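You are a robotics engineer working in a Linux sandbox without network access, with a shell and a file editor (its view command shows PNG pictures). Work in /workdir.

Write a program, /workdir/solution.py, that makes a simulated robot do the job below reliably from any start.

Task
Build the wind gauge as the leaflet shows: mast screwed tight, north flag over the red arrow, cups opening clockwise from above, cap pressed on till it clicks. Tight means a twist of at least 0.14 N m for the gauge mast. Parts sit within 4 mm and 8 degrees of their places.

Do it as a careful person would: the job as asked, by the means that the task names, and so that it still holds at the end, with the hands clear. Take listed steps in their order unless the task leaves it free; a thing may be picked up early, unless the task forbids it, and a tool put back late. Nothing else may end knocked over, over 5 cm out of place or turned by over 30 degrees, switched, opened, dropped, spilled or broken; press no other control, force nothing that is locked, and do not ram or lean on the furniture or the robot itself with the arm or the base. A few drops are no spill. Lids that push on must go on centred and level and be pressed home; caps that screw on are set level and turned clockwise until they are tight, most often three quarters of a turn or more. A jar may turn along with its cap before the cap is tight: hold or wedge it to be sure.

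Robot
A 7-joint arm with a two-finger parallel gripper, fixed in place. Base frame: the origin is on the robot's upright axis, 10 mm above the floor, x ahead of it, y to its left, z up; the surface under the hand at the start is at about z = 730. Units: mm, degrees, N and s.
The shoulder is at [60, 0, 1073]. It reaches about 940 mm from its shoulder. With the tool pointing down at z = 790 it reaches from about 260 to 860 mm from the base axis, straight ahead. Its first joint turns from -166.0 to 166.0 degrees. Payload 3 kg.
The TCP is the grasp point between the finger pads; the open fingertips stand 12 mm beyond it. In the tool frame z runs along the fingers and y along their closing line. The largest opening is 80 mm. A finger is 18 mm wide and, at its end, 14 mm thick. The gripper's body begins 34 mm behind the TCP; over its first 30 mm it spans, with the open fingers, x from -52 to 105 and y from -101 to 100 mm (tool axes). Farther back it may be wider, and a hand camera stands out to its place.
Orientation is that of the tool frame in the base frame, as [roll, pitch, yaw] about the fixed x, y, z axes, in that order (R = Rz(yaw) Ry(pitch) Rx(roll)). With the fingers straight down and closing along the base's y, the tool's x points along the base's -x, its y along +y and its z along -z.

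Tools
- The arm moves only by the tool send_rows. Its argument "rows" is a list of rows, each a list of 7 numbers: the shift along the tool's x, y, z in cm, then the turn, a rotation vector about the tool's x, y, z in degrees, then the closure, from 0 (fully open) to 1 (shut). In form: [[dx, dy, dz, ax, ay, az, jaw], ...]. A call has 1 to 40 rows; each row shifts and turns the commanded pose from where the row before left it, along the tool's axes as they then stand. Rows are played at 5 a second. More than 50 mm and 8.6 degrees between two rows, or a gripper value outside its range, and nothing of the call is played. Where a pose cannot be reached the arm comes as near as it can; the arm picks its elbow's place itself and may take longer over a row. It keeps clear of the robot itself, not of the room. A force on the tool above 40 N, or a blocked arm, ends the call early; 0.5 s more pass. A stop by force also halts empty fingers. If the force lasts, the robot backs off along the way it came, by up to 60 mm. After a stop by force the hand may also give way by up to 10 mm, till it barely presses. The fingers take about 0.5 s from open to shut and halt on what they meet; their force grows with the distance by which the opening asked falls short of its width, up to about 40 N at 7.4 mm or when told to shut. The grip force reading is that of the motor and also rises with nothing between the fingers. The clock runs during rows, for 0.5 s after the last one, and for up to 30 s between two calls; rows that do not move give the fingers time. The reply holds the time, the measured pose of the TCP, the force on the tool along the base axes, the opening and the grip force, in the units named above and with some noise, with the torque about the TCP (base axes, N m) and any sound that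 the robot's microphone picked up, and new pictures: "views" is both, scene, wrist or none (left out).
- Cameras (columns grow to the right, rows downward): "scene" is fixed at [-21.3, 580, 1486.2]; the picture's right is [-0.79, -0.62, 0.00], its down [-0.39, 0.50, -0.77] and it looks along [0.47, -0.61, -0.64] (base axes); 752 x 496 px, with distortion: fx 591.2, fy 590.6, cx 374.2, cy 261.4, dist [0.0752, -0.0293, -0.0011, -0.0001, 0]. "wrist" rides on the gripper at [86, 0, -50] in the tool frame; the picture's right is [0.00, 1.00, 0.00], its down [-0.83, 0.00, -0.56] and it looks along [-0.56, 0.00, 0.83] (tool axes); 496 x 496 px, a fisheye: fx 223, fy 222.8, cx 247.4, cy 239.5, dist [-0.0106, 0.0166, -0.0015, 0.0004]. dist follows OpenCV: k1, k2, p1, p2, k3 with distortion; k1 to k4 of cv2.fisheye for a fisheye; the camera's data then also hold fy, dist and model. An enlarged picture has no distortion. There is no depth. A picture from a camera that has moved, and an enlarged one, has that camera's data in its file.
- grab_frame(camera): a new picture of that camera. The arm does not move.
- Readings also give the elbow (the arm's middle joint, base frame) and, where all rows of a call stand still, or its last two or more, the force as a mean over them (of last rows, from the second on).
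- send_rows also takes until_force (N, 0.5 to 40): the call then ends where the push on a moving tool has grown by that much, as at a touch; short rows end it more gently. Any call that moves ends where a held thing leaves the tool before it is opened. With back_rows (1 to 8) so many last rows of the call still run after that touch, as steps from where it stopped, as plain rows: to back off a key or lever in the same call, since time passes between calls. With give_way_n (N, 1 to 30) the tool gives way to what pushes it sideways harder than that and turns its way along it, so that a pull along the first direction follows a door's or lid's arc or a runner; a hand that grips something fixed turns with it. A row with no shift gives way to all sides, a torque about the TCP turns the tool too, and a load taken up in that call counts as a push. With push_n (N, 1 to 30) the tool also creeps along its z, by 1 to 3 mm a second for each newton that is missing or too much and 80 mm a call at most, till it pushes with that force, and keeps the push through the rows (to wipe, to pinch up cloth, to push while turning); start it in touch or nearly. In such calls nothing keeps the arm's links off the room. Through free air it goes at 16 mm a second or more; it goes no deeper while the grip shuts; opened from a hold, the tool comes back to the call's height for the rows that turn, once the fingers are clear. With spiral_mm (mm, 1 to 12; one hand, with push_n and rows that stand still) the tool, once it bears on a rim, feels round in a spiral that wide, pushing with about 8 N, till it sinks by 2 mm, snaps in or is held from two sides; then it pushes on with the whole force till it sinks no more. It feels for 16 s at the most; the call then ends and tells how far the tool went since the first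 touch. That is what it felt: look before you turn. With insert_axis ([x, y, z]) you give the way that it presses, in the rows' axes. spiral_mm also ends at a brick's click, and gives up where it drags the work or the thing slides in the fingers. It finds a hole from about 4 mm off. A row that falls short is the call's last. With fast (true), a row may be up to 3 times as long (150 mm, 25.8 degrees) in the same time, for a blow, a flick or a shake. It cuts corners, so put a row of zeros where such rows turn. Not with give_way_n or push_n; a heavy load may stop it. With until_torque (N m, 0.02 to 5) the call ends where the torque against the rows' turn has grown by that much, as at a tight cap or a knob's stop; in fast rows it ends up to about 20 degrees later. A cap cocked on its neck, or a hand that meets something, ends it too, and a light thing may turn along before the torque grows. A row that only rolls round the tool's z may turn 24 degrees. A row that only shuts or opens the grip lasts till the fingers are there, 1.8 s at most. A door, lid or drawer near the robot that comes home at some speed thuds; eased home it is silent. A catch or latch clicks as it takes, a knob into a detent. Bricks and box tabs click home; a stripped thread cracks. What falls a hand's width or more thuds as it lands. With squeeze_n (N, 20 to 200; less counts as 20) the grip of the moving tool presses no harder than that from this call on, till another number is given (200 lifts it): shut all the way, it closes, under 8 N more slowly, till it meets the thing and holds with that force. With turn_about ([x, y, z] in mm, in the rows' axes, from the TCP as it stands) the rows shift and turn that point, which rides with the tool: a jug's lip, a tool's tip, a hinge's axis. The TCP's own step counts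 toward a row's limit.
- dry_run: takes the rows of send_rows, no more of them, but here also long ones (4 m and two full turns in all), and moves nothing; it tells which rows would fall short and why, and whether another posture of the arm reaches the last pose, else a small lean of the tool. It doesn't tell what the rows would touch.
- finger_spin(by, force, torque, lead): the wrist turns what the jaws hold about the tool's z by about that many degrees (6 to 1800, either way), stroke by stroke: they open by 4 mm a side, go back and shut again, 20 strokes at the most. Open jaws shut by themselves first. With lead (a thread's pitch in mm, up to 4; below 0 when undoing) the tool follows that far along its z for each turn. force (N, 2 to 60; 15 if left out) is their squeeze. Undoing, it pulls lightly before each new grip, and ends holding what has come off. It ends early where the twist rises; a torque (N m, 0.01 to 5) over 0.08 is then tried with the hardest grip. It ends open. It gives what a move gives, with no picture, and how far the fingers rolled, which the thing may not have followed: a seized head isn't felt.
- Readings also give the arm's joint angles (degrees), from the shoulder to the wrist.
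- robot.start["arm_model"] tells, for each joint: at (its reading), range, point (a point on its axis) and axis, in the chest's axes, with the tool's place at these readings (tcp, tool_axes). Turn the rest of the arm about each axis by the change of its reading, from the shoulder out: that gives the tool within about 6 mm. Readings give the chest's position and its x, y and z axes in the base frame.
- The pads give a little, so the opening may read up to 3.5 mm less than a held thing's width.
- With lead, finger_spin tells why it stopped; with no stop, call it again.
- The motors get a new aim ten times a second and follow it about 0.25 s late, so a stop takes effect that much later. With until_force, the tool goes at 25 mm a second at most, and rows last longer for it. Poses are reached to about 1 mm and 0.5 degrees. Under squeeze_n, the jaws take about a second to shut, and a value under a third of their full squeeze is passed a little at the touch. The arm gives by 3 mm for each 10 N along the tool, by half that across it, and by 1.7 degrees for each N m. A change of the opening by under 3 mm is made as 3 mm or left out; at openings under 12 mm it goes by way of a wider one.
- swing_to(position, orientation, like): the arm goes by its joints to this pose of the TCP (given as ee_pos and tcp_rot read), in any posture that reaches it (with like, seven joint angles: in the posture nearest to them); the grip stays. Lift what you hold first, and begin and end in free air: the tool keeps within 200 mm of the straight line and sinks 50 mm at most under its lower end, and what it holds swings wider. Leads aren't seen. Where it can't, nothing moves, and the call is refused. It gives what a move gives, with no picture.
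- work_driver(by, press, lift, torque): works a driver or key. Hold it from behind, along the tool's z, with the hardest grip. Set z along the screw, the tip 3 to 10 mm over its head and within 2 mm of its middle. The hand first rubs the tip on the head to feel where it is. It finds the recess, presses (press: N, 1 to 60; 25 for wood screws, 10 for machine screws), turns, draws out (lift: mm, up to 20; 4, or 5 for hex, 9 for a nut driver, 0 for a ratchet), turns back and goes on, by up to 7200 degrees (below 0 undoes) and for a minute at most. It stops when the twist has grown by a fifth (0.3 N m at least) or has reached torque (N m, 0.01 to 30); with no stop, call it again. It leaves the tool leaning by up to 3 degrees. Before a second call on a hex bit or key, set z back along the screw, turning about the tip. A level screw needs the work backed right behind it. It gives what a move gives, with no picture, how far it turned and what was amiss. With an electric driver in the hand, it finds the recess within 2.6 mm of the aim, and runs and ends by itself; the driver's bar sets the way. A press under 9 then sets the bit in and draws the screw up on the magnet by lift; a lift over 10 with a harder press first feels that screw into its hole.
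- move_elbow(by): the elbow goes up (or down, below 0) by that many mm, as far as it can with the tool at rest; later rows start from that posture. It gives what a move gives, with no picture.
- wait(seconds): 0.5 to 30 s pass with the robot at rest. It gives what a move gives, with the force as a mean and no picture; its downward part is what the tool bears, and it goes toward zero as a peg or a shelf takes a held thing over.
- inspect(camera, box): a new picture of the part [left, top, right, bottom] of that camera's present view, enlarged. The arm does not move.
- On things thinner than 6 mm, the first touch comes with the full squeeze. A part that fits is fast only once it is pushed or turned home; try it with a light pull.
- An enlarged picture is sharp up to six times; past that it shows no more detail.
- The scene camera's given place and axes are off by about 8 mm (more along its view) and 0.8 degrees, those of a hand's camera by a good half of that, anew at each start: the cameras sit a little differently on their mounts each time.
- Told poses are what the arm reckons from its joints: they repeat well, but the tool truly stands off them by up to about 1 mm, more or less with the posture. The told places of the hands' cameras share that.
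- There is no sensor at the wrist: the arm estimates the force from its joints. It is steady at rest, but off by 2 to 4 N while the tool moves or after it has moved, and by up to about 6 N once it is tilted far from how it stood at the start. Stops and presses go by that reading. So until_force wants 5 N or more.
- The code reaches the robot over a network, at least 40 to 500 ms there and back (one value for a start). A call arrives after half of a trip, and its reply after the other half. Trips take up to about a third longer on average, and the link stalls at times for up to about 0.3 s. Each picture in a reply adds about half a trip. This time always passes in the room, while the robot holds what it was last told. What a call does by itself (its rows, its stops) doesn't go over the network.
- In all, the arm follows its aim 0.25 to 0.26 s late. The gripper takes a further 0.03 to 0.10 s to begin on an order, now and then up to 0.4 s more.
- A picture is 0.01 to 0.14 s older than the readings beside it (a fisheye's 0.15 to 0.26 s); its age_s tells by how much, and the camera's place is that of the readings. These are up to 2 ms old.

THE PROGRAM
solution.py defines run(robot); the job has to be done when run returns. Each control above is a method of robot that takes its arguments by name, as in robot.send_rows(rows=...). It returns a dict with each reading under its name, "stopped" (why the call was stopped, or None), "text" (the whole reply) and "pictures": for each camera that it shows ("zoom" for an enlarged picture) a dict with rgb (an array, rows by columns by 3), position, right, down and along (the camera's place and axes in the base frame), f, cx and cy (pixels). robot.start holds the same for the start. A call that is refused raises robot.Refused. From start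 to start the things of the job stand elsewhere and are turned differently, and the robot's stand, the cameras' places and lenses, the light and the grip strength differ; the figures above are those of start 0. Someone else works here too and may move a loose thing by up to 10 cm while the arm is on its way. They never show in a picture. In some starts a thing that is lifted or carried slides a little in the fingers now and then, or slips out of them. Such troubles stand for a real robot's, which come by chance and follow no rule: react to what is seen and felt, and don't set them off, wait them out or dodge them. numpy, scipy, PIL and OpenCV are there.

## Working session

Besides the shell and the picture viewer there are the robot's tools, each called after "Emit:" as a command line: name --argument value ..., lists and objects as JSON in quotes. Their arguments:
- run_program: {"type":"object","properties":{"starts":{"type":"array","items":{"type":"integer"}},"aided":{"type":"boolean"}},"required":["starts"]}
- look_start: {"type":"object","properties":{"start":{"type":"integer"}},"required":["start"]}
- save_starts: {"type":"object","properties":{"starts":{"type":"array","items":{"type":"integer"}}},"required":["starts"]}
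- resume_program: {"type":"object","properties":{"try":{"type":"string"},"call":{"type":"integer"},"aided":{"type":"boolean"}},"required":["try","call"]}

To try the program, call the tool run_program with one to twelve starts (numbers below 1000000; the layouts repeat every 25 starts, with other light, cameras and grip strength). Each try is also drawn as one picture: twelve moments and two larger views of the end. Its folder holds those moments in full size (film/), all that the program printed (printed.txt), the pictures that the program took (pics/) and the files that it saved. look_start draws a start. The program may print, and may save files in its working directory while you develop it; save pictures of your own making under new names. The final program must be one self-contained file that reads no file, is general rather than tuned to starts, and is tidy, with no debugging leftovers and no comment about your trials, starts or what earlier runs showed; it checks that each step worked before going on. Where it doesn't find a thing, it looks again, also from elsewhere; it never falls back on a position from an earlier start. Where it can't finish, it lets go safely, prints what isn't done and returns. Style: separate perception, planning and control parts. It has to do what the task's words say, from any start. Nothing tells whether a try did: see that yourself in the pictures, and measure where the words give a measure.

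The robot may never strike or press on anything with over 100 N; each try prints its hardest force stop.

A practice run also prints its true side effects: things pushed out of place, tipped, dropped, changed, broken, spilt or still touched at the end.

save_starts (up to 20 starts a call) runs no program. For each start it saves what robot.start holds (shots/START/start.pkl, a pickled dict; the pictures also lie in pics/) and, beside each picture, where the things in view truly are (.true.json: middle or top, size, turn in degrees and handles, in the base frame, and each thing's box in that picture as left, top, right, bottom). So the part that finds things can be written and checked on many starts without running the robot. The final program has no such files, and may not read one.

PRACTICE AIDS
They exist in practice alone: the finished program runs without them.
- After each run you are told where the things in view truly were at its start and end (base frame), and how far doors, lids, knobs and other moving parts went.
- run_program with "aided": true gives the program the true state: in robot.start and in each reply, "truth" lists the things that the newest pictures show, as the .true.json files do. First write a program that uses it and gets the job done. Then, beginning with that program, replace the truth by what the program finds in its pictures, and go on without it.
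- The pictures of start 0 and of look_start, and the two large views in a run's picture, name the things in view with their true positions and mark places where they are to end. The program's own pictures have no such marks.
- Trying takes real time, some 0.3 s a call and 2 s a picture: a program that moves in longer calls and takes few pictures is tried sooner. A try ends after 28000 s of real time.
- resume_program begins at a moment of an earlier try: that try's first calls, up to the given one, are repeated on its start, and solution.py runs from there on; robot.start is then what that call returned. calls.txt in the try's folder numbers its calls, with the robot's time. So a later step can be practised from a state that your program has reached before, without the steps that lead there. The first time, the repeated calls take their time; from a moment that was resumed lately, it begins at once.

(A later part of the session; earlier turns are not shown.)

Emit:
run_program --starts '[0,3,8,11,1,4]'

```text
start 0: the program ran to its end; ended at 2590 s after 1446 calls; force stops 0; side effects: none; picture: runs/018_start0/film.png
truly, at the start (base frame, mm): compass cross middle [588.0, 295.0, 746.0], turned -108.0 degrees; north flag middle [653.0, -422.0, 745.0], turned -90.0 degrees; east flag middle [704.0, -104.0, 750.0], turned -85.0 degrees; south flag middle [537.0, -363.0, 745.0], turned -87.0 degrees; west flag middle [728.0, -368.0, 766.0], turned -110.0 degrees; brass bearing middle [497.0, 101.0, 744.0], turned -166.0 degrees; vane boom middle [395.0, 215.0, 748.0], turned -27.0 degrees; spacer sleeve middle [503.0, -13.0, 768.0], turned -120.0 degrees; three-armed rotor middle [618.0, 81.0, 748.0], turned -85.0 degrees; vane tail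 middle [469.0, -340.0, 771.0], turned -85.0 degrees; vane pointer middle [478.0, -452.0, 768.0], turned -85.0 degrees; wind cup middle [689.0, -247.0, 750.0], turned -176.0 degrees; wind cup middle [520.0, -483.0, 750.0], turned -73.0 degrees; wind cup middle [761.0, -466.0, 755.0], turned -81.0 degrees; gauge mast middle [453.0, -208.0, 822.0], turned -85.0 degrees; mast cap middle [396.0, 73.0, 749.0], turned -127.0 degrees
truly, at the end (base frame, mm): compass cross middle [596.0, -96.0, 796.0], turned -175.0 degrees; north flag middle [670.0, -89.0, 817.0], turned -174.0 degrees; east flag middle [603.0, -170.0, 817.0], turned -85.0 degrees; south flag middle [521.0, -103.0, 817.0], turned -174.0 degrees; west flag middle [589.0, -21.0, 817.0], turned -84.0 degrees; brass bearing middle [596.0, -96.0, 856.0], turned 175.0 degrees; vane boom middle [596.0, -96.0, 870.0], turned -86.0 degrees; spacer sleeve middle [596.0, -96.0, 908.0], turned 44.0 degrees; three-armed rotor middle [612.0, -90.0, 946.0], turned -70.0 degrees; vane tail middle [589.0, -8.0, 893.0], turned 94.0 degrees; vane pointer middle [601.0, -176.0, 890.0], turned -86.0 degrees; wind cup middle [586.0, -166.0, 979.0], turned -100.0 degrees; wind cup middle [661.0, -71.0, 979.0], turned 19.0 degrees; wind cup middle [541.0, -52.0, 979.0], turned 140.0 degrees; gauge mast middle [596.0, -96.0, 886.0], turned -92.0 degrees; mast cap middle [596.0, -96.0, 968.0], turned -92.0 degrees
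Not done: mast cap.

start 3: the program ran to its end; ended at 1114 s after 589 calls; force stops 0; side effects: gauge mast is still touched; picture: runs/018_start3/film.png
truly, at the start (base frame, mm): compass cross middle [274.0, 810.0, 752.0], turned -104.0 degrees; north flag middle [679.0, 209.0, 750.0], turned -82.0 degrees; east flag middle [711.0, 543.0, 741.0], turned -56.0 degrees; south flag middle [709.0, 329.0, 750.0], turned 135.0 degrees; west flag middle [609.0, 207.0, 750.0], turned -131.0 degrees; brass bearing middle [295.0, 469.0, 750.0], turned -23.0 degrees; vane boom middle [175.0, 636.0, 754.0], turned -57.0 degrees; spacer sleeve middle [464.0, 422.0, 774.0], turned 35.0 degrees; three-armed rotor middle [430.0, 673.0, 754.0], turned -48.0 degrees; vane tail middle [564.0, 247.0, 777.0], turned -48.0 degrees; vane pointer middle [639.0, 163.0, 773.0], turned -48.0 degrees; wind cup middle [389.0, 440.0, 756.0], turned 167.0 degrees; wind cup middle [581.0, 143.0, 756.0], turned -27.0 degrees; wind cup middle [842.0, 271.0, 760.0], turned 177.0 degrees; gauge mast middle [472.0, 343.0, 827.0], turned -48.0 degrees; mast cap middle [247.0, 541.0, 755.0], turned -25.0 degrees
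truly, at the end (base frame, mm): compass cross middle [510.0, 521.0, 802.0], turned 38.0 degrees; north flag middle [451.0, 475.0, 822.0], turned 38.0 degrees; east flag middle [711.0, 543.0, 741.0], turned -56.0 degrees; south flag middle [742.0, 349.0, 772.0], turned 132.0 degrees; west flag middle [556.0, 462.0, 822.0], turned 128.0 degrees; brass bearing middle [295.0, 470.0, 750.0], turned -23.0 degrees; vane boom middle [175.0, 636.0, 754.0], turned -57.0 degrees; spacer sleeve middle [463.0, 423.0, 774.0], turned 35.0 degrees; three-armed rotor middle [429.0, 674.0, 754.0], turned -48.0 degrees; vane tail middle [564.0, 248.0, 777.0], turned -48.0 degrees; vane pointer middle [639.0, 164.0, 773.0], turned -48.0 degrees; wind cup middle [389.0, 441.0, 756.0], turned 167.0 degrees; wind cup middle [575.0, 138.0, 756.0], turned -27.0 degrees; wind cup middle [842.0, 271.0, 756.0], turned 177.0 degrees; gauge mast middle [510.0, 521.0, 891.0], turned 152.0 degrees; mast cap middle [247.0, 541.0, 755.0], turned -25.0 degrees
Not done: east flag, south flag, brass bearing, vane boom, vane pointer, vane tail, spacer sleeve, three-armed rotor, wind cup, wind cup, wind cup, mast cap.

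start 8: the program ran to its end; ended at 2197 s after 1295 calls; force stops 0; side effects: none; picture: runs/018_start8/film.png
truly, at the start (base frame, mm): compass cross middle [166.0, 715.0, 756.0], turned 154.0 degrees; north flag middle [678.0, 234.0, 755.0], turned -176.0 degrees; east flag middle [544.0, 497.0, 776.0], turned 88.0 degrees; south flag middle [616.0, 280.0, 755.0], turned 50.0 degrees; west flag middle [704.0, 108.0, 753.0], turned 46.0 degrees; brass bearing middle [306.0, 347.0, 754.0], turned 23.0 degrees; vane boom middle [68.0, 621.0, 758.0], turned 136.0 degrees; spacer sleeve middle [514.0, 591.0, 769.0], turned 119.0 degrees; three-armed rotor middle [340.0, 604.0, 758.0], turned -45.0 degrees; vane tail middle [499.0, 187.0, 781.0], turned -45.0 degrees; vane pointer middle [579.0, 107.0, 778.0], turned -45.0 degrees; wind cup middle [575.0, 325.0, 760.0], turned -44.0 degrees; wind cup middle [722.0, 45.0, 751.0], turned -99.0 degrees; wind cup middle [724.0, 177.0, 760.0], turned -175.0 degrees; gauge mast middle [402.0, 277.0, 832.0], turned -45.0 degrees; mast cap middle [242.0, 442.0, 759.0], turned 30.0 degrees
truly, at the end (base frame, mm): compass cross middle [438.0, 453.0, 806.0], turned -136.0 degrees; north flag middle [386.0, 507.0, 827.0], turned -46.0 degrees; south flag middle [490.0, 400.0, 827.0], turned -46.0 degrees; west flag middle [385.0, 401.0, 827.0], turned -136.0 degrees; brass bearing middle [438.0, 453.0, 866.0], turned -50.0 degrees; vane boom middle [438.0, 453.0, 880.0], turned 135.0 degrees; spacer sleeve middle [514.0, 591.0, 769.0], turned 119.0 degrees; three-armed rotor middle [119.0, 533.0, 758.0], turned -90.0 degrees; vane tail middle [376.0, 515.0, 903.0], turned 136.0 degrees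; vane pointer middle [495.0, 397.0, 900.0], turned -45.0 degrees; wind cup middle [205.0, 617.0, 760.0], turned 0.0 degrees; wind cup middle [722.0, 45.0, 751.0], turned -99.0 degrees; wind cup middle [724.0, 177.0, 760.0], turned -175.0 degrees; gauge mast middle [438.0, 453.0, 896.0], turned -159.0 degrees; mast cap middle [600.0, 51.0, 759.0], turned 78.0 degrees; green camp t-shirt middle [859.0, 373.0, 776.0], its own corners (two of the hem, then the upper outer ends) [[919.0, 427.0, 742.0], [879.0, 360.0, 742.0], [778.0, 431.0, 742.0], [953.0, 364.0, 743.0]], the middle of its top edge [757.0, 346.0, 742.0], 17% lying open
Not done: spacer sleeve, three-armed rotor, wind cup, wind cup, wind cup, mast cap.

start 11: the program ran to its end; ended at 2398 s after 1298 calls; force stops 0; side effects: none; picture: runs/018_start11/film.png
truly, at the start (base frame, mm): compass cross middle [189.0, 634.0, 760.0], turned 140.0 degrees; north flag middle [660.0, -17.0, 759.0], turned 153.0 degrees; east flag middle [537.0, 515.0, 771.0], turned 136.0 degrees; south flag middle [677.0, 72.0, 759.0], turned 19.0 degrees; west flag middle [607.0, 111.0, 759.0], turned 24.0 degrees; brass bearing middle [333.0, 296.0, 758.0], turned 60.0 degrees; vane boom middle [112.0, 476.0, 762.0], turned 132.0 degrees; spacer sleeve middle [387.0, 349.0, 782.0], turned 146.0 degrees; three-armed rotor middle [334.0, 484.0, 762.0], turned 150.0 degrees; vane tail middle [547.0, 120.0, 785.0], turned -44.0 degrees; vane pointer middle [627.0, 42.0, 782.0], turned -44.0 degrees; wind cup middle [649.0, 302.0, 795.0], turned -44.0 degrees; wind cup middle [512.0, 69.0, 764.0], turned 9.0 degrees; wind cup middle [778.0, 100.0, 764.0], turned -55.0 degrees; gauge mast middle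 [448.0, 209.0, 835.0], turned -44.0 degrees; mast cap middle [383.0, 275.0, 763.0], turned 69.0 degrees
truly, at the end (base frame, mm): compass cross middle [481.0, 389.0, 810.0], turned 47.0 degrees; north flag middle [535.0, 337.0, 831.0], turned -44.0 degrees; east flag middle [429.0, 334.0, 831.0], turned 47.0 degrees; south flag middle [426.0, 440.0, 831.0], turned 137.0 degrees; west flag middle [532.0, 443.0, 831.0], turned 47.0 degrees; vane boom middle [480.0, 388.0, 884.0], turned -28.0 degrees; three-armed rotor middle [463.0, 388.0, 960.0], turned 92.0 degrees; vane tail middle [558.0, 347.0, 907.0], turned -28.0 degrees; vane pointer middle [409.0, 426.0, 904.0], turned 152.0 degrees; wind cup middle [510.0, 453.0, 992.0], turned 62.0 degrees; wind cup middle [409.0, 386.0, 990.0], turned -180.0 degrees; wind cup middle [665.0, 249.0, 764.0], turned 31.0 degrees; gauge mast middle [480.0, 388.0, 899.0], turned 91.0 degrees; mast cap middle [337.0, 259.0, 763.0], turned 108.0 degrees; wind gauge base middle [480.0, 388.0, 790.0], turned -43.0 degrees; green camp t-shirt middle [903.0, 313.0, 780.0], its own corners (two of the hem, then the upper outer ends) [[963.0, 367.0, 746.0], [923.0, 300.0, 746.0], [821.0, 369.0, 745.0], [998.0, 305.0, 747.0]], the middle of its top edge [802.0, 283.0, 746.0], 17% lying open
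Not done: wind cup, mast cap.

start 1: the program ran to its end; ended at 2205 s after 1202 calls; force stops 0; side effects: none; picture: runs/018_start1/film.png
truly, at the start (base frame, mm): compass cross middle [212.0, 746.0, 762.0], turned -106.0 degrees; north flag middle [677.0, 130.0, 761.0], turned 19.0 degrees; east flag middle [418.0, 373.0, 761.0], turned -155.0 degrees; south flag middle [584.0, 35.0, 761.0], turned -127.0 degrees; west flag middle [625.0, 170.0, 761.0], turned -71.0 degrees; brass bearing middle [339.0, 375.0, 760.0], turned -106.0 degrees; vane boom middle [167.0, 580.0, 764.0], turned -48.0 degrees; spacer sleeve middle [313.0, 425.0, 784.0], turned 19.0 degrees; three-armed rotor middle [393.0, 602.0, 764.0], turned -48.0 degrees; vane tail middle [530.0, 177.0, 787.0], turned -48.0 degrees; vane pointer middle [605.0, 93.0, 784.0], turned -48.0 degrees; wind cup middle [652.0, 382.0, 766.0], turned 48.0 degrees; wind cup middle [702.0, 208.0, 766.0], turned -67.0 degrees; wind cup middle [808.0, 205.0, 766.0], turned -4.0 degrees; gauge mast middle [437.0, 272.0, 837.0], turned -48.0 degrees; mast cap middle [399.0, 259.0, 765.0], turned -119.0 degrees
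truly, at the end (base frame, mm): compass cross middle [486.0, 442.0, 812.0], turned -57.0 degrees; north flag middle [445.0, 504.0, 833.0], turned -57.0 degrees; east flag middle [549.0, 482.0, 833.0], turned -147.0 degrees; south flag middle [527.0, 379.0, 833.0], turned -57.0 degrees; west flag middle [423.0, 401.0, 833.0], turned -147.0 degrees; brass bearing middle [486.0, 442.0, 872.0], turned 18.0 degrees; vane boom middle [486.0, 442.0, 886.0], turned -41.0 degrees; spacer sleeve middle [486.0, 442.0, 924.0], turned -78.0 degrees; three-armed rotor middle [501.0, 432.0, 963.0], turned -123.0 degrees; vane tail middle [420.0, 500.0, 909.0], turned 139.0 degrees; vane pointer middle [546.0, 389.0, 906.0], turned -41.0 degrees; wind cup middle [652.0, 382.0, 766.0], turned 48.0 degrees; wind cup middle [488.0, 513.0, 991.0], turned 87.0 degrees; wind cup middle [808.0, 205.0, 766.0], turned -4.0 degrees; gauge mast middle [486.0, 442.0, 901.0], turned 153.0 degrees; mast cap middle [399.0, 259.0, 765.0], turned -119.0 degrees
Not done: wind cup, wind cup, mast cap.

start 4: the program ran to its end; ended at 2466 s after 967 calls; force stops 2, the hardest at 46 N; side effects: gauge sleeve on the floor; picture: runs/018_start4/film.png
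truly, at the start (base frame, mm): compass cross middle [642.0, 480.0, 750.0], turned -146.0 degrees; north flag middle [621.0, -353.0, 749.0], turned -169.0 degrees; east flag middle [720.0, 23.0, 749.0], turned -7.0 degrees; south flag middle [431.0, -253.0, 749.0], turned 163.0 degrees; west flag middle [509.0, -220.0, 749.0], turned 107.0 degrees; brass bearing middle [457.0, 81.0, 748.0], turned 4.0 degrees; vane boom middle [477.0, 348.0, 752.0], turned -90.0 degrees; spacer sleeve middle [530.0, 20.0, 772.0], turned 179.0 degrees; three-armed rotor middle [659.0, 213.0, 752.0], turned -90.0 degrees; vane tail middle [478.0, -195.0, 775.0], turned -90.0 degrees; vane pointer middle [479.0, -307.0, 772.0], turned -90.0 degrees; wind cup middle [628.0, -155.0, 754.0], turned -94.0 degrees; wind cup middle [707.0, -214.0, 754.0], turned -145.0 degrees; wind cup middle [504.0, -385.0, 754.0], turned 149.0 degrees; gauge mast middle [473.0, -62.0, 826.0], turned -90.0 degrees; mast cap middle [434.0, 35.0, 753.0], turned 141.0 degrees
truly, at the end (base frame, mm): compass cross middle [640.0, 475.0, 750.0], turned -148.0 degrees; north flag middle [589.0, -357.0, 749.0], turned -171.0 degrees; east flag middle [701.0, 16.0, 749.0], turned -9.0 degrees; south flag middle [402.0, -250.0, 749.0], turned 161.0 degrees; west flag middle [482.0, -219.0, 749.0], turned 105.0 degrees; brass bearing middle [440.0, 83.0, 748.0], turned 2.0 degrees; vane boom middle [471.0, 349.0, 752.0], turned -92.0 degrees; three-armed rotor middle [648.0, 207.0, 752.0], turned -92.0 degrees; vane tail middle [452.0, -194.0, 775.0], turned -92.0 degrees; vane pointer middle [448.0, -306.0, 772.0], turned -92.0 degrees; wind cup middle [603.0, -159.0, 754.0], turned -96.0 degrees; wind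 cup middle [680.0, -221.0, 754.0], turned -147.0 degrees; wind cup middle [470.0, -385.0, 754.0], turned 147.0 degrees; gauge mast middle [452.0, -61.0, 826.0], turned -82.0 degrees; mast cap middle [416.0, 38.0, 753.0], turned 139.0 degrees; wind gauge leaflet middle [917.0, 25.0, 867.0], turned -94.0 degrees
Not done: compass cross, gauge mast, north flag, west flag, east flag, south flag, brass bearing, vane boom, vane pointer, vane tail, spacer sleeve, three-armed rotor, wind cup, wind cup, wind cup, mast cap.
```

```bash
cd /workdir && cut -c1-170 runs/018_start0/log.txt | grep -v -E '^[0-9]+ [0-9]+ (stock|down)' | head -230
```

```text
19 19 #1 base [0.4 2.1 1.4 0.2 0.7 -0.1]
22 23 #2 leaflet
37 176 #3 stock
43 197 #4 examine east flag 0.73
43 197 PLAN east flag -> park h0 c1.9 +15>-15 tcp[0 11 21.4]
48 203 #5 hover east flag 0.79 [-0.6 -0.2 0.4 -0 -0 -0]
51 214 shut 31.00 32.00 [-0.9 0.7 0.6 -0.2 0.2 0.3]
54 220 #6 held east flag 0.78 [-0.4 -0.1 -0.1 -0.1 -0.1 0.2] 31.00
68 239 #7 examine compass cross 0.76
68 241 PLAN compass cross -> base h0 c0.9 +0>+0 tcp[0 0 12.2]
74 247 #8 measure base 0.72 [0.2 -0.1 -0 0.1 0.3 -0]
79 252 #9 hover compass cross 0.91 [-0.2 -0.1 -0 0 -0 0.1]
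82 261 shut 41.40 42.40 [0.4 -0.4 0.3 0.2 0.1 0.2]
85 267 #10 held compass cross 0.98 [-0.1 0.2 0 -0 0 -0.1] 41.40
90 273 #11 held compass cross 0.60 [0.4 -0.3 1.1 0.7 -1.1 -0.4] 41.40
90 273 #12 carrier base 0.73 [-0.2 0.1 0 0 -0 -0]
93 276 align [0.4 -0 3.2] 0.34 [-1 -1.4 0.1]
94 280 enter [0.5 -0.1 -6.5] [-0.7 -1.4 1.9] None
96 288 home [0.4 -0.2 0.6] [-1.7 -0.2 3.2] stopped in row 6: the force on the tool changed by as much as was asked; the commanded pose now lies on the row's line, as far 
105 297 #13 measure base 0.68 [0.4 -0 -0.2 -0.2 -0.1 0]
111 302 #14 measure compass cross 0.88 [0.2 0 -0.3 -0 -0 1.2]
111 302 MOUNTED compass cross True [0.2 -0.3 1.2]
117 308 #15 examine gauge mast 0.79
117 309 PLAN gauge mast -> base h2 c1.0 +0>+0 tcp[-0 -0 147.4]
123 316 #16 measure base 0.67 [-0.2 0.2 0.1 -0.1 0.1 -0.1]
128 323 #17 hover gauge mast 0.71 [0.5 -0.1 -0.1 0 0.1 -0]
131 327 shut 7.70 8 [0.6 -0 -0.1 0.3 -0.3 -0.3]
134 333 #18 held gauge mast 0.74 [-0.2 -0 -0 0 -0.4 0] 7.70
139 341 #19 held gauge mast 0.76 [-0.1 0.1 -0 0.1 0.1 0] 7.70
139 341 #20 carrier base 0.73 [0.2 0.1 0 -0 -0 0]
141 343 align [-0.2 0.1 3.1] 0.33 [-0.5 -1.1 1]
142 348 enter [-0.7 0.2 -4.3] [-2.2 -0.6 3.4] None
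143 350 home [-0.6 -0 0.8] [-1.1 -1.1 5.2] None
153 361 #21 measure base 0.73 [-0.3 -0.4 -0.2 -0.4 0.2 -0.2]
159 367 #22 measure gauge mast 0.74 [-0.9 -0.4 0.5 0.8 -0.3 -0]
165 442 spin : 600.0 / strokes: 5 [-2.2 0.6 -1.6]
167 524 spin : 600.0 / strokes: 5 [-2.1 1 -3.9]
169 576 spin : 232.0 / strokes: 4 / stopped: the twist at the wrist rose to the torque asked for [-1.7 1.4 -5.3]
171 598 spin : 1.0 / strokes: 2 / stopped: the twist at the wrist rose to the torque asked for [-1.5 1.1 -5.8]
180 606 #23 measure base 0.67 [-0.2 0.8 0.1 0.8 -0.1 0.1]
186 611 #24 measure gauge mast 0.71 [-0 0.1 0.5 -0.5 -0.3 0]
186 611 MOUNTED gauge mast True [0.1 0.5 0.6]
192 617 #25 examine south flag 0.80
192 618 PLAN south flag -> compass cross h0 c4.9 -20>+80 tcp[-0 10.5 17.2]
198 624 #26 measure compass cross 0.90 [0.3 -0 0.7 -0.1 0.2 -0.1]
203 629 #27 hover south flag 0.95 [0.2 -0 -0.1 -0 0.1 -0]
206 639 shut 31.00 32.00 [0.5 -1 0.5 0.1 0.2 0.1]
209 644 #28 held south flag 0.74 [-0.3 0.1 0 -0.1 0.1 0.3] 31.00
215 654 #29 held south flag 0.59 [-1.1 0.1 1.8 -0.1 6.9 -0.6] 31.00
215 654 #30 carrier compass cross 0.88 [-0.2 -0.1 -0 0 0 0.1]
218 657 align [0.1 -0.1 3.2] 0.30 [-2.9 2.5 2.4]
219 662 enter [0.3 0.6 -7.6] [-2.3 1.8 2.4] None
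221 667 home [0.3 0.5 0] [-0.3 3.9 3] None
230 677 #31 measure compass cross 0.87 [0.4 0.4 -0.3 -0.2 0 0]
236 681 #32 measure south flag 0.89 [0.5 0.5 -0.2 -0 0.1 -0]
242 687 #33 examine north flag 0.79
242 688 PLAN north flag -> compass cross h0 c1.8 -20>+80 tcp[0 10.1 17.3]
248 694 #34 measure compass cross 0.90 [-0.1 -0.1 0.1 0 0.1 0]
253 700 #35 hover north flag 0.88 [-0.1 -0.1 -0.3 -0 0 -0]
256 710 shut 31.00 32.00 [0 -0 0.7 0.1 -0.2 -0]
259 715 #36 held north flag 0.93 [0.1 0.3 0.6 -0.3 0.3 0.1] 31.00
265 724 #37 held north flag 0.91 [-0.1 0.2 -0 0.1 0.1 -0] 31.00
265 724 #38 carrier compass cross 0.87 [0.6 -0.4 -0.1 -0 -0 -0.1]
267 726 align [0.1 0.1 4] 0.46 [-3.6 3.7 2.3]
268 730 enter [-0.3 -0.3 -7.5] [-3.2 3.5 2.1] None
270 735 home [-0.3 -0.2 -0.7] [-3.1 2.5 2.3] None
279 744 #39 measure compass cross 0.87 [-0.7 0.2 -0.3 0 -0 0.1]
285 749 #40 measure north flag 0.91 [0.2 -0 -0.2 -0.1 -0.2 0.1]
285 749 MOUNTED north flag True [0.2 -0.2 0.2]
291 755 #41 examine west flag 0.61
291 756 PLAN west flag -> compass cross h1 c0.6 -6>+0 tcp[0 -0 33]
297 762 #42 measure compass cross 0.89 [-0.1 0 -0 0 -0.1 0]
302 801 #43 hover west flag 0.48 [-0.3 -1.2 0.1 0 0.1 0.9]
305 868 shut 1.50 1.60 [-0.2 0.3 -0.3 0.4 -0 -0]
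308 903 #44 held west flag 0.88 [0.1 0.2 -0 0 0.6 0.1] 1.50
314 918 #45 held west flag 0.87 [0.1 0.1 0.1 0 -0.7 0] 1.50
314 918 #46 carrier compass cross 0.87 [0.4 0.2 -0.1 0 0 0]
316 921 align [-0.3 -0.8 3] 0.72 [0.6 -0.7 2.4]
317 927 enter [0.1 0 -7] [0.9 -1 2.1] None
319 932 home [-0.3 -0.1 0.9] [0.5 -0.6 3] None
328 942 #47 measure compass cross 0.87 [-0.1 -0.1 0.3 -0 0.1 -0]
334 947 #48 measure west flag 0.90 [0.2 0.3 0.6 -0.1 -0 0.3]
334 947 MOUNTED west flag True [0.4 0.6 0.3]
340 953 #49 examine east flag 0.70
346 962 #50 measure compass cross 0.90 [-0.3 0 0.3 -0.1 -0 0]
352 967 #51 measure south flag 0.91 [-0.1 -0.4 1.1 0.1 -0.1 0.2]
352 969 PLAN south flag -> holder h1 c0.5 +0>+0 tcp[-0 -0 33]
358 976 #52 measure holder 0.97 [-0.2 -0.9 1 0.2 0 0.1]
363 980 #53 hover south flag 0.65 [0.8 -0.5 -0 -0 -0 -0.2]
366 983 shut 1.50 1.60 [0.1 -0.1 0.3 0.2 -0.1 -0.3]
369 989 #54 held south flag 0.72 [-0.1 0.4 -0.2 -0.1 -1.3 0.2] 1.50
375 1002 #55 held south flag 0.83 [-0.1 -0 -0 0.2 -0.5 -0.1] 1.50
375 1002 #56 carrier holder 0.60 [0.1 0.4 -0 -0 0 -0]
377 1005 align [-0.8 -0.6 2.2] 0.58 [1 -0.9 2.6]
378 1011 enter [0.4 -0.7 -6.1] [-0.1 -2.5 2.5] None
380 1019 home [-0.1 -0.8 0.9] [1.3 -3 2.6] None
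390 1029 #57 examine east flag 0.86
390 1030 PLAN east flag -> compass cross h0 c3.8 +40>-60 tcp[0 11.2 18]
397 1037 #58 measure compass cross 0.90 [0.3 0.2 -0.2 0 -0 -0.1]
403 1043 #59 hover east flag 0.85 [-0.2 -0 0.1 -0 0 -0]
406 1052 shut 31.00 32.00 [-0.6 -0 0.6 -0.1 0.1 0.2]
409 1057 #60 held east flag 0.74 [-0.5 0.4 0.4 -0.5 -0.6 -0.2] 31.00
410 1059 REFUSED swing_to it found no way there; nothing moved [-13.4 -10.1 -2.6 137.1 103.5 18.3 -115.9]
415 1070 #61 held east flag 0.86 [-0.5 -0.1 0.3 0.4 -0.6 -0] 31.00
415 1070 #62 carrier compass cross 0.92 [-0 -0.2 0.1 -0 0 -0]
417 1072 align [-0.1 0.3 3.1] 0.70 [-1.4 0.7 -0.3]
418 1077 enter [0.9 -0.4 -6.9] [0.3 3.4 0] None
420 1083 home [0.5 0.1 0.5] [-2.1 1.5 0.6] None
430 1093 #63 measure compass cross 0.91 [-0.5 0.4 -0.1 0.1 0 -0.2]
436 1099 #64 measure east flag 0.88 [0.5 0.2 0.1 0.2 0.1 -0.7]
436 1099 MOUNTED east flag True [0.5 0.1 0.7]
442 1105 #65 measure holder 0.89 [0.1 -0 -0.5 0.8 -0.1 0]
448 1111 #66 measure south flag 0.86 [-0.5 -0.4 -0 -1.2 0.2 0.4]
448 1111 PLAN south flag -> compass cross h1 c0.5 +0>+0 tcp[-0 0 33]
454 1118 #67 measure compass cross 0.89 [0.5 -0.4 0.2 -0 0.1 -0]
459 1124 #68 hover south flag 0.83 [0.8 0.2 -0 0 0 -0.1]
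462 1132 shut 1.50 1.60 [0.1 -0.4 -0.4 -0.1 0.2 -0]
465 1140 #69 held south flag 0.82 [-0.1 0.5 -0.3 -0.1 -0.6 0.1] 1.50
471 1153 #70 held south flag 0.76 [-0.1 -0 -0.2 0 0.5 -0] 1.50
471 1153 #71 carrier compass cross 0.90 [-0.6 0.2 -0.1 -0 -0 -0]
474 1157 align [1.3 0.1 2.2] 0.22 [0.2 0 3]
475 1163 enter [0.2 -0.1 -6] [3.2 -1.4 3] None
477 1170 home [0 -0.1 0.4] [0 -0.1 3.2] None
486 1180 #72 measure compass cross 0.88 [0.3 -0.1 -0.1 0.1 -0.1 0]
492 1184 #73 measure south flag 0.93 [-0 0.1 0.7 -0.1 0 -0.2]
492 1184 MOUNTED south flag True [0.1 0.7 0.2]
499 1190 #74 examine brass bearing 0.65
499 1192 PLAN brass bearing -> gauge mast h1 c2.7 +40>+40 tcp[1.9 0.5 15.9]
505 1199 #75 measure gauge mast 0.70 [-0.5 0.3 0.7 0.3 0.3 0]
510 1204 #76 hover brass bearing 0.72 [0.1 0.1 -0 -0 0 -0]
513 1213 shut 20.90 22 [-1 0.6 -0 0.2 0.1 0]
516 1218 #77 held brass bearing 0.68 [-0.3 0.3 -0.4 -0.4 -0.5 -0.1] 20.90
522 1226 #78 held brass bearing 0.74 [-0.1 0.2 0 -0.2 0.6 -0.1] 20.90
522 1226 #79 carrier gauge mast 0.66 [-0.2 0.3 -0 -0 -0 0]
524 1228 align [0.2 0 3.2] 0.59 [0.3 -0.4 3.1]
525 1231 enter [-0.2 -0.1 -7.4] [-0.1 -0.8 3.2] None
530 1258 home [-0.6 -0.4 0.2] [2.1 -2.7 5] None
539 1268 #80 measure gauge mast 0.73 [1.3 -0.7 -1 -0 -0.6 0]
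545 1274 #81 measure brass bearing 0.85 [0.1 0.6 1.9 -0.6 1.3 -0]
545 1274 MOUNTED brass bearing True [0.6 1.9 1.5]
552 1280 #82 examine vane boom 0.92
552 1281 PLAN vane boom -> gauge mast h1 c2.2 -25>-24 tcp[-41.6 0 19.6]
558 1287 #83 measure gauge mast 0.75 [-1.1 0 -0.4 -0 0.4 -0]
563 1294 #84 hover vane boom 0.89 [0.3 0.7 0 -0 0 -0.1]
566 1298 shut 11.20 12.00 [1.3 -0.2 2.8 -0.2 -0 -0.2]
569 1303 #85 held vane boom 0.85 [-0 0.2 -0 0.1 -0 0.3] 11.20
575 1314 #86 held vane boom 0.72 [-0.2 0.1 -0 0.2 -0.1 0.4] 11.20
575 1314 #87 carrier gauge mast 0.72 [0 -0.3 -0 0 0 -0]
577 1317 align [0.1 -0.4 3] 0.57 [-1.1 -0.1 2.2]
578 1322 enter [-0.5 0.2 -7.7] [-0.2 -1.1 2.7] None
583 1345 home [-0.1 0 1.3] [1.1 -0.7 3.6] stopped in row 7: the force on the tool changed by as much as was asked; the commanded pose now lies on the row's line, as far a
592 1355 #88 measure gauge mast 0.75 [0.2 0.4 0.1 0.1 -0.1 -0]
598 1361 #89 measure vane boom 0.89 [0.5 0.7 1.6 -0.6 0.1 0.2]
598 1361 MOUNTED vane boom True [0.9 1.6 0.7]
604 1366 #90 examine vane pointer 0.84
604 1366 PLAN vane pointer -> vane boom h0 c0.5 +0>+0 tcp[1 0 27]
610 1373 #91 measure vane boom 0.86 [0 0.3 1.1 0 -0.6 0.4]
615 1379 #92 hover vane pointer 0.90 [1 0 -0 0 -0 -0.1]
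618 1383 shut 1.50 1.60 [-0.1 -0.1 0.5 0.3 -0.2 0]
621 1391 #93 held vane pointer 0.81 [-0.1 0.6 -0.2 0.2 -1.1 0.2] 1.50
626 1401 #94 held vane pointer 0.84 [0.2 -0.2 0.1 -0.1 0.6 -0.2] 1.50
626 1401 #95 carrier vane boom 0.60 [-0 -0.1 -0 0.1 -0 -0.2]
629 1406 align [0.4 -0.5 2.2] 0.43 [0.9 -1.1 3.1]
630 1412 enter [-0.2 -0.2 -6.6] [1.2 -1.4 2.7] None
632 1417 home [-0.3 -0.3 0.1] [1.1 -1.2 1.9] None
641 1429 #96 measure vane boom 0.91 [0 -0.4 -0.5 0.5 -1.9 -0.5]
647 1436 #97 measure vane pointer 0.87 [-0.3 0 -0.4 -0.8 0 0.7]
647 1436 MOUNTED vane pointer True [0.3 -0.4 1.1]
653 1442 #98 examine vane tail 0.88
653 1442 PLAN vane tail -> vane boom h0 c0.6 -5>+0 tcp[3.1 0 28]
659 1450 #99 measure vane boom 0.88 [0.3 -0.4 -0.9 0.2 0.1 -0.1]
664 1456 #100 hover vane tail 0.91 [0.4 -0.1 0 0 -0 -0.1]
667 1460 shut 1.50 1.60 [0.4 -0.3 -0.1 0.1 -0.1 0.1]
670 1467 #101 held vane tail 0.95 [0.1 0.3 -0.2 0.1 -0.4 0.1] 1.50
676 1484 #102 held vane tail 0.93 [0.6 0.2 0.7 0 0.6 0.1] 1.50
676 1484 #103 carrier vane boom 0.70 [-0 -0 -0 0 0 -0.2]
678 1488 align [-0.8 -0.5 3.3] 0.78 [1.3 -1.4 2]
679 1495 enter [0.3 0.4 -6.8] [1.7 -0.8 2.1] None
681 1505 home [0.4 0 0.2] [0.5 -1.1 2.4] None
690 1517 #104 measure vane boom 0.85 [-0.6 -0.3 -0.5 -0.6 2.1 0.2]
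696 1523 #105 measure vane tail 0.92 [-0.1 0.3 0.5 0.4 3.6 -0.1]
696 1523 MOUNTED vane tail True [0.3 0.5 3.7]
702 1529 #106 examine spacer sleeve 0.87
702 1531 PLAN spacer sleeve -> gauge mast h10 c1.3 -10>-9 tcp[-0.5 0.3 53]
708 1539 #107 measure gauge mast 0.75 [-0.1 -0.5 0.4 -0 0 -0]
713 1544 #108 hover spacer sleeve 0.81 [0.7 -0.6 0 0 -0 -0]
716 1549 shut 15.20 16 [0 0.1 0.1 -0.2 -0.1 0.4]
719 1555 #109 held spacer sleeve 0.70 [0.2 0.2 0.4 -0.5 -0.4 0.1] 15.20
725 1570 #110 held spacer sleeve 0.75 [-0.2 0 0.1 0.4 0.4 -0.1] 14.30
725 1570 #111 carrier gauge mast 0.57 [0.3 -0.1 -0 0 0 0]
727 1573 align [-0.3 -0.3 3.4] 0.59 [0.4 -0.9 2.5]
728 1579 enter [0.2 0 -7.2] [0.3 -1.2 2.6] None
732 1603 home [0.1 0.1 0.9] [-0.4 -1.9 1.7] None
741 1613 #112 measure gauge mast 0.74 [-0.3 0.5 -0.2 0 -0 -0]
747 1620 #113 measure spacer sleeve 0.92 [0.2 -0.4 1.1 0 -0.2 -0]
747 1620 MOUNTED spacer sleeve True [0.5 1.1 0.2]
753 1625 #114 examine three-armed rotor 0.89
753 1626 PLAN three-armed rotor -> gauge mast h1 c1.1 +0>+0 tcp[-14 24.2 13]
759 1633 #115 measure gauge mast 0.77 [-0.5 -0.4 0.2 -0.1 0.2 -0]
765 1641 #116 hover three-armed rotor 0.86 [0.6 -0.1 -0.2 0 0 0]
768 1652 shut 11.20 12.00 [-0.1 0 0.4 0 -0 0]
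771 1659 #117 held three-armed rotor 0.82 [-0.3 0.3 -0.2 0 0.1 0.4] 11.20
777 1669 #118 held three-armed rotor 0.81 [-0.1 0.2 -0.1 -0.1 0 -0.2] 11.20
777 1669 #119 carrier gauge mast 0.00 [0 0 0 0 0 0]
779 1672 align [0.1 0.7 3.4] 0.21 [0.5 -1.4 1.6]
780 1678 enter [0.5 -0.2 -7.2] [2.5 -4 2.6] None
782 1689 home [1 -0.5 0.5] [-1.1 -2.8 9] None
791 1701 #120 measure gauge mast 0.76 [0.4 0.2 -0.3 0 -0.1 -0]
797 1708 #121 measure three-armed rotor 0.87 [0.3 0.2 1.1 -0 -0.2 -0]
797 1708 MOUNTED three-armed rotor True [0.4 1.1 0.2]
803 1716 #122 examine wind cup 0.66
803 1717 PLAN wind cup -> three-armed rotor h9 c1.4 -10>+82 tcp[0.4 4.9 38.4]
809 1725 #123 measure three-armed rotor 0.87 [0 -0.1 0.2 0.2 -0 -0]
814 1731 #124 hover wind cup 0.61 [-0.4 0.1 -0.1 0 0.5 -0]
817 1743 shut 55.90 58.00 [0.1 -0.2 0.7 0 0.2 0.4]
820 1750 #125 held wind cup 0.54 [0.1 0.1 -0.2 0.1 -0.7 -0.1] 55.90
826 1764 #126 held wind cup 0.63 [0.5 0.3 -0.4 -0.1 0.6 -0] 55.90
826 1764 #127 carrier three-armed rotor 0.79 [-0.1 -0.1 0 -0 0 0]
829 1769 align [0.5 -0.2 2.2] 0.39 [-2.2 -1.1 0]
830 1775 enter [0.3 -0.2 -6.3] [-4.1 0.2 0.2] None
832 1782 home [0.3 0.2 0.2] [-2.2 0 0.3] None
841 1794 #128 measure three-armed rotor 0.85 [-0 0.2 -0 -0.6 0.8 1.4]
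847 1802 #129 measure wind cup 0.67 [0.3 0.3 -0.6 0.6 -0.3 -0.1]
847 1802 MOUNTED wind cup True [0.4 -0.6 0.7]
853 1809 #130 examine wind cup 0.61
853 1814 PLAN wind cup -> park h12 c4.8 +0>+0 tcp[0 17 -2.5]
858 1821 #131 hover wind cup 0.64 [0.1 0 0 0 0 0]
861 1829 shut 18.70 20.00 [0.3 0.7 0.5 -0 0.3 0.4]
864 1834 #132 held wind cup 0.56 [-0.1 0.1 -0 -0.2 -0.1 0.2] 18.70
867 1844 PRINT Setback: a swing was stopped.
```

View /workdir/runs/018_start0/film.png

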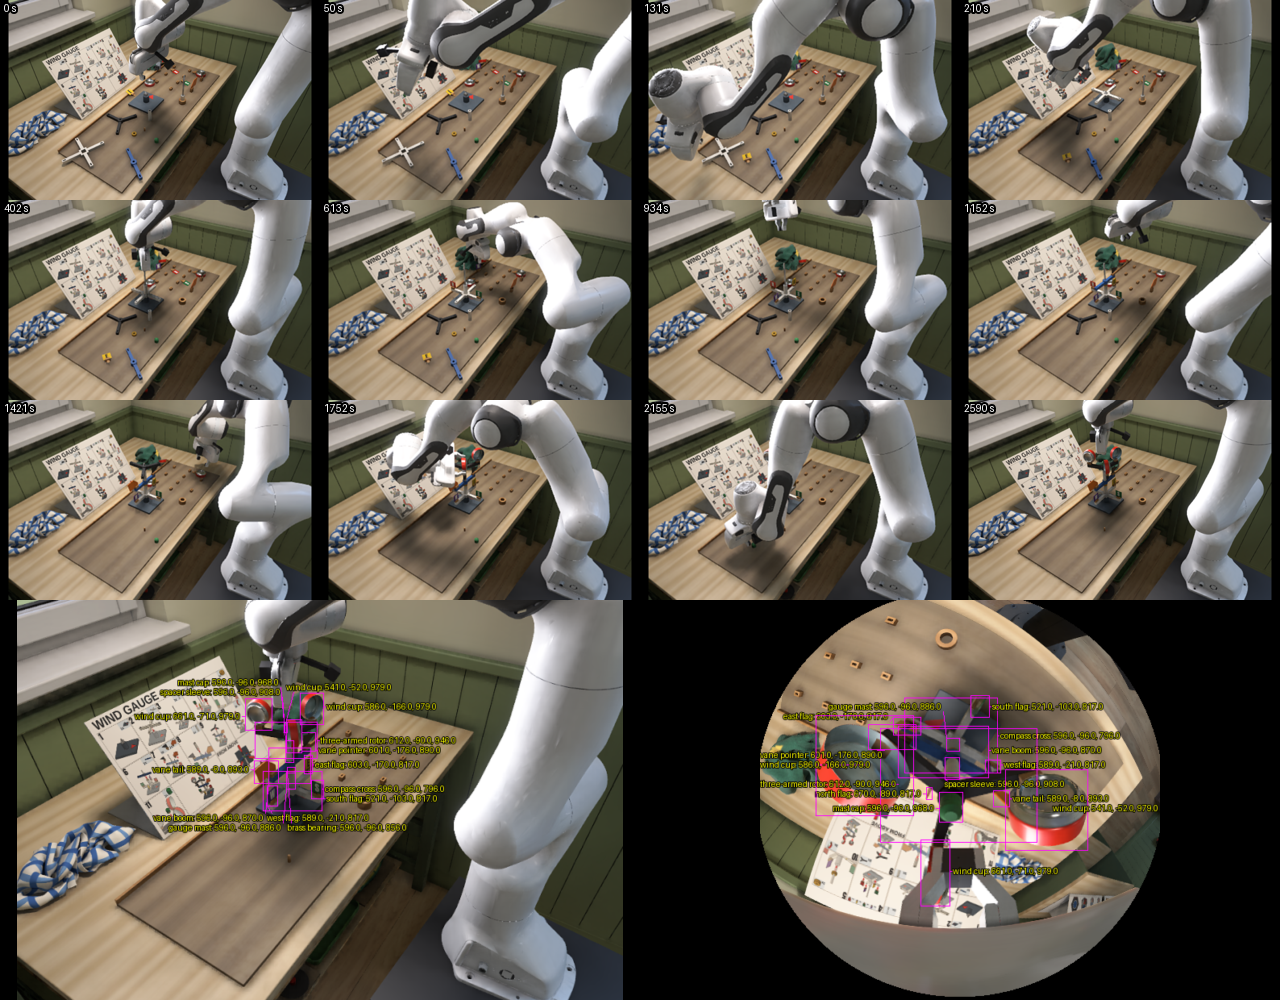

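```bash
cd /workdir && cut -c1-150 runs/018_start0/log.txt | grep -v -E '^[0-9]+ [0-9]+ (stock|down)' | sed -n '231,330p' | grep -v -E 'measure (three|gauge mast)'; grep press runs/018_start0/log.txt | head -4 | sed -E 's#joint angles.*chest axes: \[\[[^/]*\]\]##'
```

```text
876 1855 #133 examine wind cup 0.64
876 1856 PLAN wind cup -> three-armed rotor h8 c1.4 -20>+72 tcp[0.5 5.5 38.9]
887 1873 #135 hover wind cup 0.58 [-1.3 0.1 0.3 0 0.4 -0]
890 1883 shut 57.40 58.00 [0.7 -0.1 0.4 0 0.3 0]
893 1889 #136 held wind cup 0.64 [0.2 0.2 -0.8 -0.2 -0.2 -0] 57.40
894 1891 PRINT Setback: the hand met something on its way out.
903 1901 #137 examine wind cup 0.63
903 1902 PLAN wind cup -> three-armed rotor h7 c1.5 +30>-61 tcp[0.4 5.3 39.4]
914 1916 #139 hover wind cup 0.61 [0.6 0 0.4 -0 -0.2 0]
917 1925 shut 55.90 58.00 [0 -0.1 0.8 0 -0.2 -0]
920 1932 #140 held wind cup 0.67 [-0.1 0.3 0.5 -0.4 -0.8 -0] 55.90
926 1949 #141 held wind cup 0.70 [-0 -0.1 0.1 0.3 -0.5 -0.4] 55.90
926 1949 #142 carrier three-armed rotor 0.77 [-0.2 -0.1 0.1 -0.3 0.1 0.4]
929 1954 align [0 0.6 3.1] 0.19 [-1.2 0.3 3.7]
930 1961 enter [-0.1 -0.8 -6.8] [-1.6 -0.8 4.3] None
932 1970 home [-0.4 -0.6 -0.4] [-2.1 -3.2 5] None
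947 1990 #144 measure wind cup 0.70 [-0.1 -0.1 -0.9 -3.7 -0.1 -0.1]
947 1990 MOUNTED wind cup True [0.2 -0.9 3.7]
953 1998 #145 examine wind cup 0.67
953 2001 PLAN wind cup -> park h12 c5.9 +52>+69 tcp[0 -5.5 -6.9]
958 2012 #146 hover wind cup 0.76 [0.4 -0.2 0.3 0 0.1 0]
961 2028 shut 18.70 20.00 [0.3 0.5 -0.5 -0 0.5 0]
964 2074 #147 held wind cup 0.81 [-0.1 0.1 0.6 0.1 1.3 -0.3] 18.70
966 2114 REFUSED swing_to it found no way there; nothing moved [79.6 -28.1 -19 149.7 -92.3 61.1 -63.5]
980 2151 #148 examine wind cup 0.75
980 2152 PLAN wind cup -> three-armed rotor h8 c1.1 -10>+80 tcp[0.3 -5 38.5]
991 2166 #150 hover wind cup 0.64 [0.6 0.1 -0 0 -0.2 -0]
994 2171 shut 57.60 58.00 [-0.5 -0.3 -0.8 0.1 0.2 -0.1]
997 2178 #151 held wind cup 0.67 [0.2 0.1 0 -0.2 0.3 0] 57.60
1003 2191 #152 held wind cup 0.61 [0 0.2 0.1 -0.2 0.4 0] 57.20
1003 2191 #153 carrier three-armed rotor 0.76 [-0 0.1 -0 -0.1 0.2 -0]
1005 2194 align [0.1 0.3 2.5] 0.41 [-2.4 0 3]
1006 2201 enter [0.2 0.2 -7.3] [-2.5 -0.3 2.8] None
1008 2211 home [0.3 -0.5 2.1] [-3.6 -0.1 11.8] None
1009 2220 SOUND ['heard: thud']
1024 2239 #155 measure wind cup 0.10 [-2.2 -2 2.8 -0.1 4.5 5.6]
1030 2249 #156 examine wind cup 0.23
1033 2264 #157 stock
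1040 2277 #158 examine wind cup 0.64
1040 2279 PLAN wind cup -> three-armed rotor h8 c2.1 -21>+82 tcp[-0.2 5.5 37.6]
1053 2301 #160 hover wind cup 0.51 [-0.3 -0.1 0.4 -0.2 0.7 -0.1]
1056 2313 shut 57.60 58.00 [0.2 -0.5 0.9 0.4 -0 -0.1]
1059 2318 #161 held wind cup 0.57 [-0 0.2 -0 -0.5 0.3 0.1] 57.60
1066 2335 #162 held wind cup 0.55 [0.2 0.1 0.1 0.1 -0.3 0] 57.00
1066 2335 #163 carrier three-armed rotor 0.26 [0 -0 0 0 0 0.3]
1068 2338 align [0.3 0.7 3.3] 0.54 [-3.7 2.2 -1.2]
1069 2346 enter [-0.3 0.2 -7.3] [-3.8 2.1 -0.9] None
1071 2355 home [-0.2 0.2 0.4] [-3.9 2.6 -0.7] None
1074 2373 SOUND ['heard: thud']
1086 2387 #165 measure wind cup 0.06 [-1.7 0.9 -2.4 -1.3 -0.9 3.7]
1092 2396 #166 examine wind cup 0.34
1095 2402 #167 stock
1102 2411 #168 examine wind cup 0.70
1102 2413 PLAN wind cup -> three-armed rotor h9 c1.2 +15>-79 tcp[0.5 -4.9 38.5]
1114 2427 #170 hover wind cup 0.75 [-0.3 0.1 -0.1 -0 0.2 0]
1117 2434 shut 56.30 58.00 [-0.4 0.3 -0.5 -0.1 -0 0.1]
1120 2444 #171 held wind cup 0.75 [-0.3 0.2 0.4 -0.3 -0.5 -0.2] 56.30
1127 2464 #172 held wind cup 0.71 [0.1 -0 0.2 0 0.3 -0.2] 56.30
1127 2464 #173 carrier three-armed rotor 0.74 [-0.1 -0.1 0.1 0.6 0.4 1.5]
1130 2469 align [-0.2 0.8 2.9] 0.37 [-3.4 -1.6 1.9]
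1131 2474 enter [-0.3 -0.3 -6.8] [-2.4 -1.3 1.8] None
1133 2480 home [-0.1 -0.7 0.1] [-1.6 0 2.1] None
1148 2503 #175 measure wind cup 0.63 [0.3 0.3 0.6 -0.5 0.1 0.4]
1148 2503 MOUNTED wind cup True [0.4 0.6 0.7]
1155 2511 #176 examine mast cap 0.86
1155 2515 PLAN mast cap -> gauge mast h3 c1.8 +5>+4 tcp[0.2 0.2 13.1]
1168 2535 #178 hover mast cap 0.81 [-0.2 -0.3 -0.1 0 -0 0]
1171 2543 shut 17.20 18 [-1.1 0.1 0.7 -0 0 0.5]
1174 2551 #179 held mast cap 0.51 [-0.1 0.3 0 0.1 -1.3 0.1] 17.20
1174 2551 PRINT Setback: the mast cap can't be brought to its place in this grip.
1188 2578 #180 examine mast cap 0.89
1188 2581 PLAN mast cap -> gauge mast h1 c1.4 +5>+4 tcp[0.3 0.1 13.2]
1200 2598 #182 hover mast cap 0.90 [0.4 0.2 -0 0 -0 0.1]
1203 2605 shut 16.90 18 [0 -0.3 0.6 -0.2 0.1 0.2]
1206 2611 #183 held mast cap 0.69 [-0 0.3 0.3 0.2 -0.8 0] 16.90
1206 2611 PRINT Setback: the mast cap can't be brought to its place in this grip.
1220 2636 #184 examine mast cap 0.88
1220 2639 PLAN mast cap -> gauge mast h11 c1.3 +5>+4 tcp[-0.3 0.1 13.3]
1232 2655 #186 hover mast cap 0.82 [-0.2 -0.9 -0.1 -0 -0 -0]
1235 2662 shut 16.90 18 [0.1 -0.3 0.5 -0.3 0.1 -0]
1238 2667 #187 held mast cap 0.69 [-0.3 0.2 0.1 0.2 -0.8 0] 16.90
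1238 2667 PRINT Setback: the mast cap can't be brought to its place in this grip.
1252 2696 #188 examine mast cap 0.91
1252 2699 PLAN mast cap -> gauge mast h7 c1.4 +0>+0 tcp[-0 0 18]
1265 2717 #190 hover mast cap 0.86 [-0.3 -0.4 -0.1 0 -0 0]
1268 2721 shut 16.90 18 [0.1 0 0.2 -0.2 -0.1 0.2]
1271 2727 #191 held mast cap 0.72 [-0 0.1 0.3 0.1 -0.2 -0] 16.90
1301 2783 press [0.3 -0.8 -2.2] t: 2256.7 / ee_pos: [594.4, -96.3, 991.6] / tcp_rot: [-179.8, 0.5, -145.4] / force: [-0.6, -2.1, 2.6] / torque: [0.11, -0.05, 0.15] / opening: 0.0 / gripper_force: 31.2 /  / stopped in row 40: the force on the tool changed by as much as was asked; the commanded pose now lies on the row's line, as far along as the tool got
1302 2795 press [0.3 -0.7 -3.5] t: 2260.5 / ee_pos: [594.4, -96.2, 990.3] / tcp_rot: [-179.7, 0.3, -145.4] / force: [0.2, -1.3, 2.8] / torque: [0.02, 0.12, 0.01] / opening: 0.0 / gripper_force: 30.9 /  / heard: snap / stopped in row 15: the force on the tool changed by as much as was asked; the commanded pose now lies on the row's line, as far along as the tool got
1303 2810 press [0.6 -0.6 -3.5] t: 2265.0 / ee_pos: [594.7, -96.1, 990.3] / tcp_rot: [-179.7, 0.6, -145.4] / force: [-1.2, -0.9, 4.8] / torque: [0.08, -0.01, 0.06] / opening: 0.0 / gripper_force: 30.2 /  / stopped in row 19: the force on the tool changed by as much as was asked; the commanded pose now lies on the row's line, as far along as the tool got
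1321 2848 press [-0 -0.1 -2.9] t: 2304.9 / ee_pos: [595.1, -95.1, 990.2] / tcp_rot: [-179.9, -0.1, 79.7] / force: [-0.2, -1.2, 3.5] / torque: [0.19, 0.04, 0.11] / opening: 0.0 / gripper_force: 31.2 /  / stopped in row 40: the force on the tool changed by as much as was asked; the commanded pose now lies on the row's line, as far along as the tool got
```

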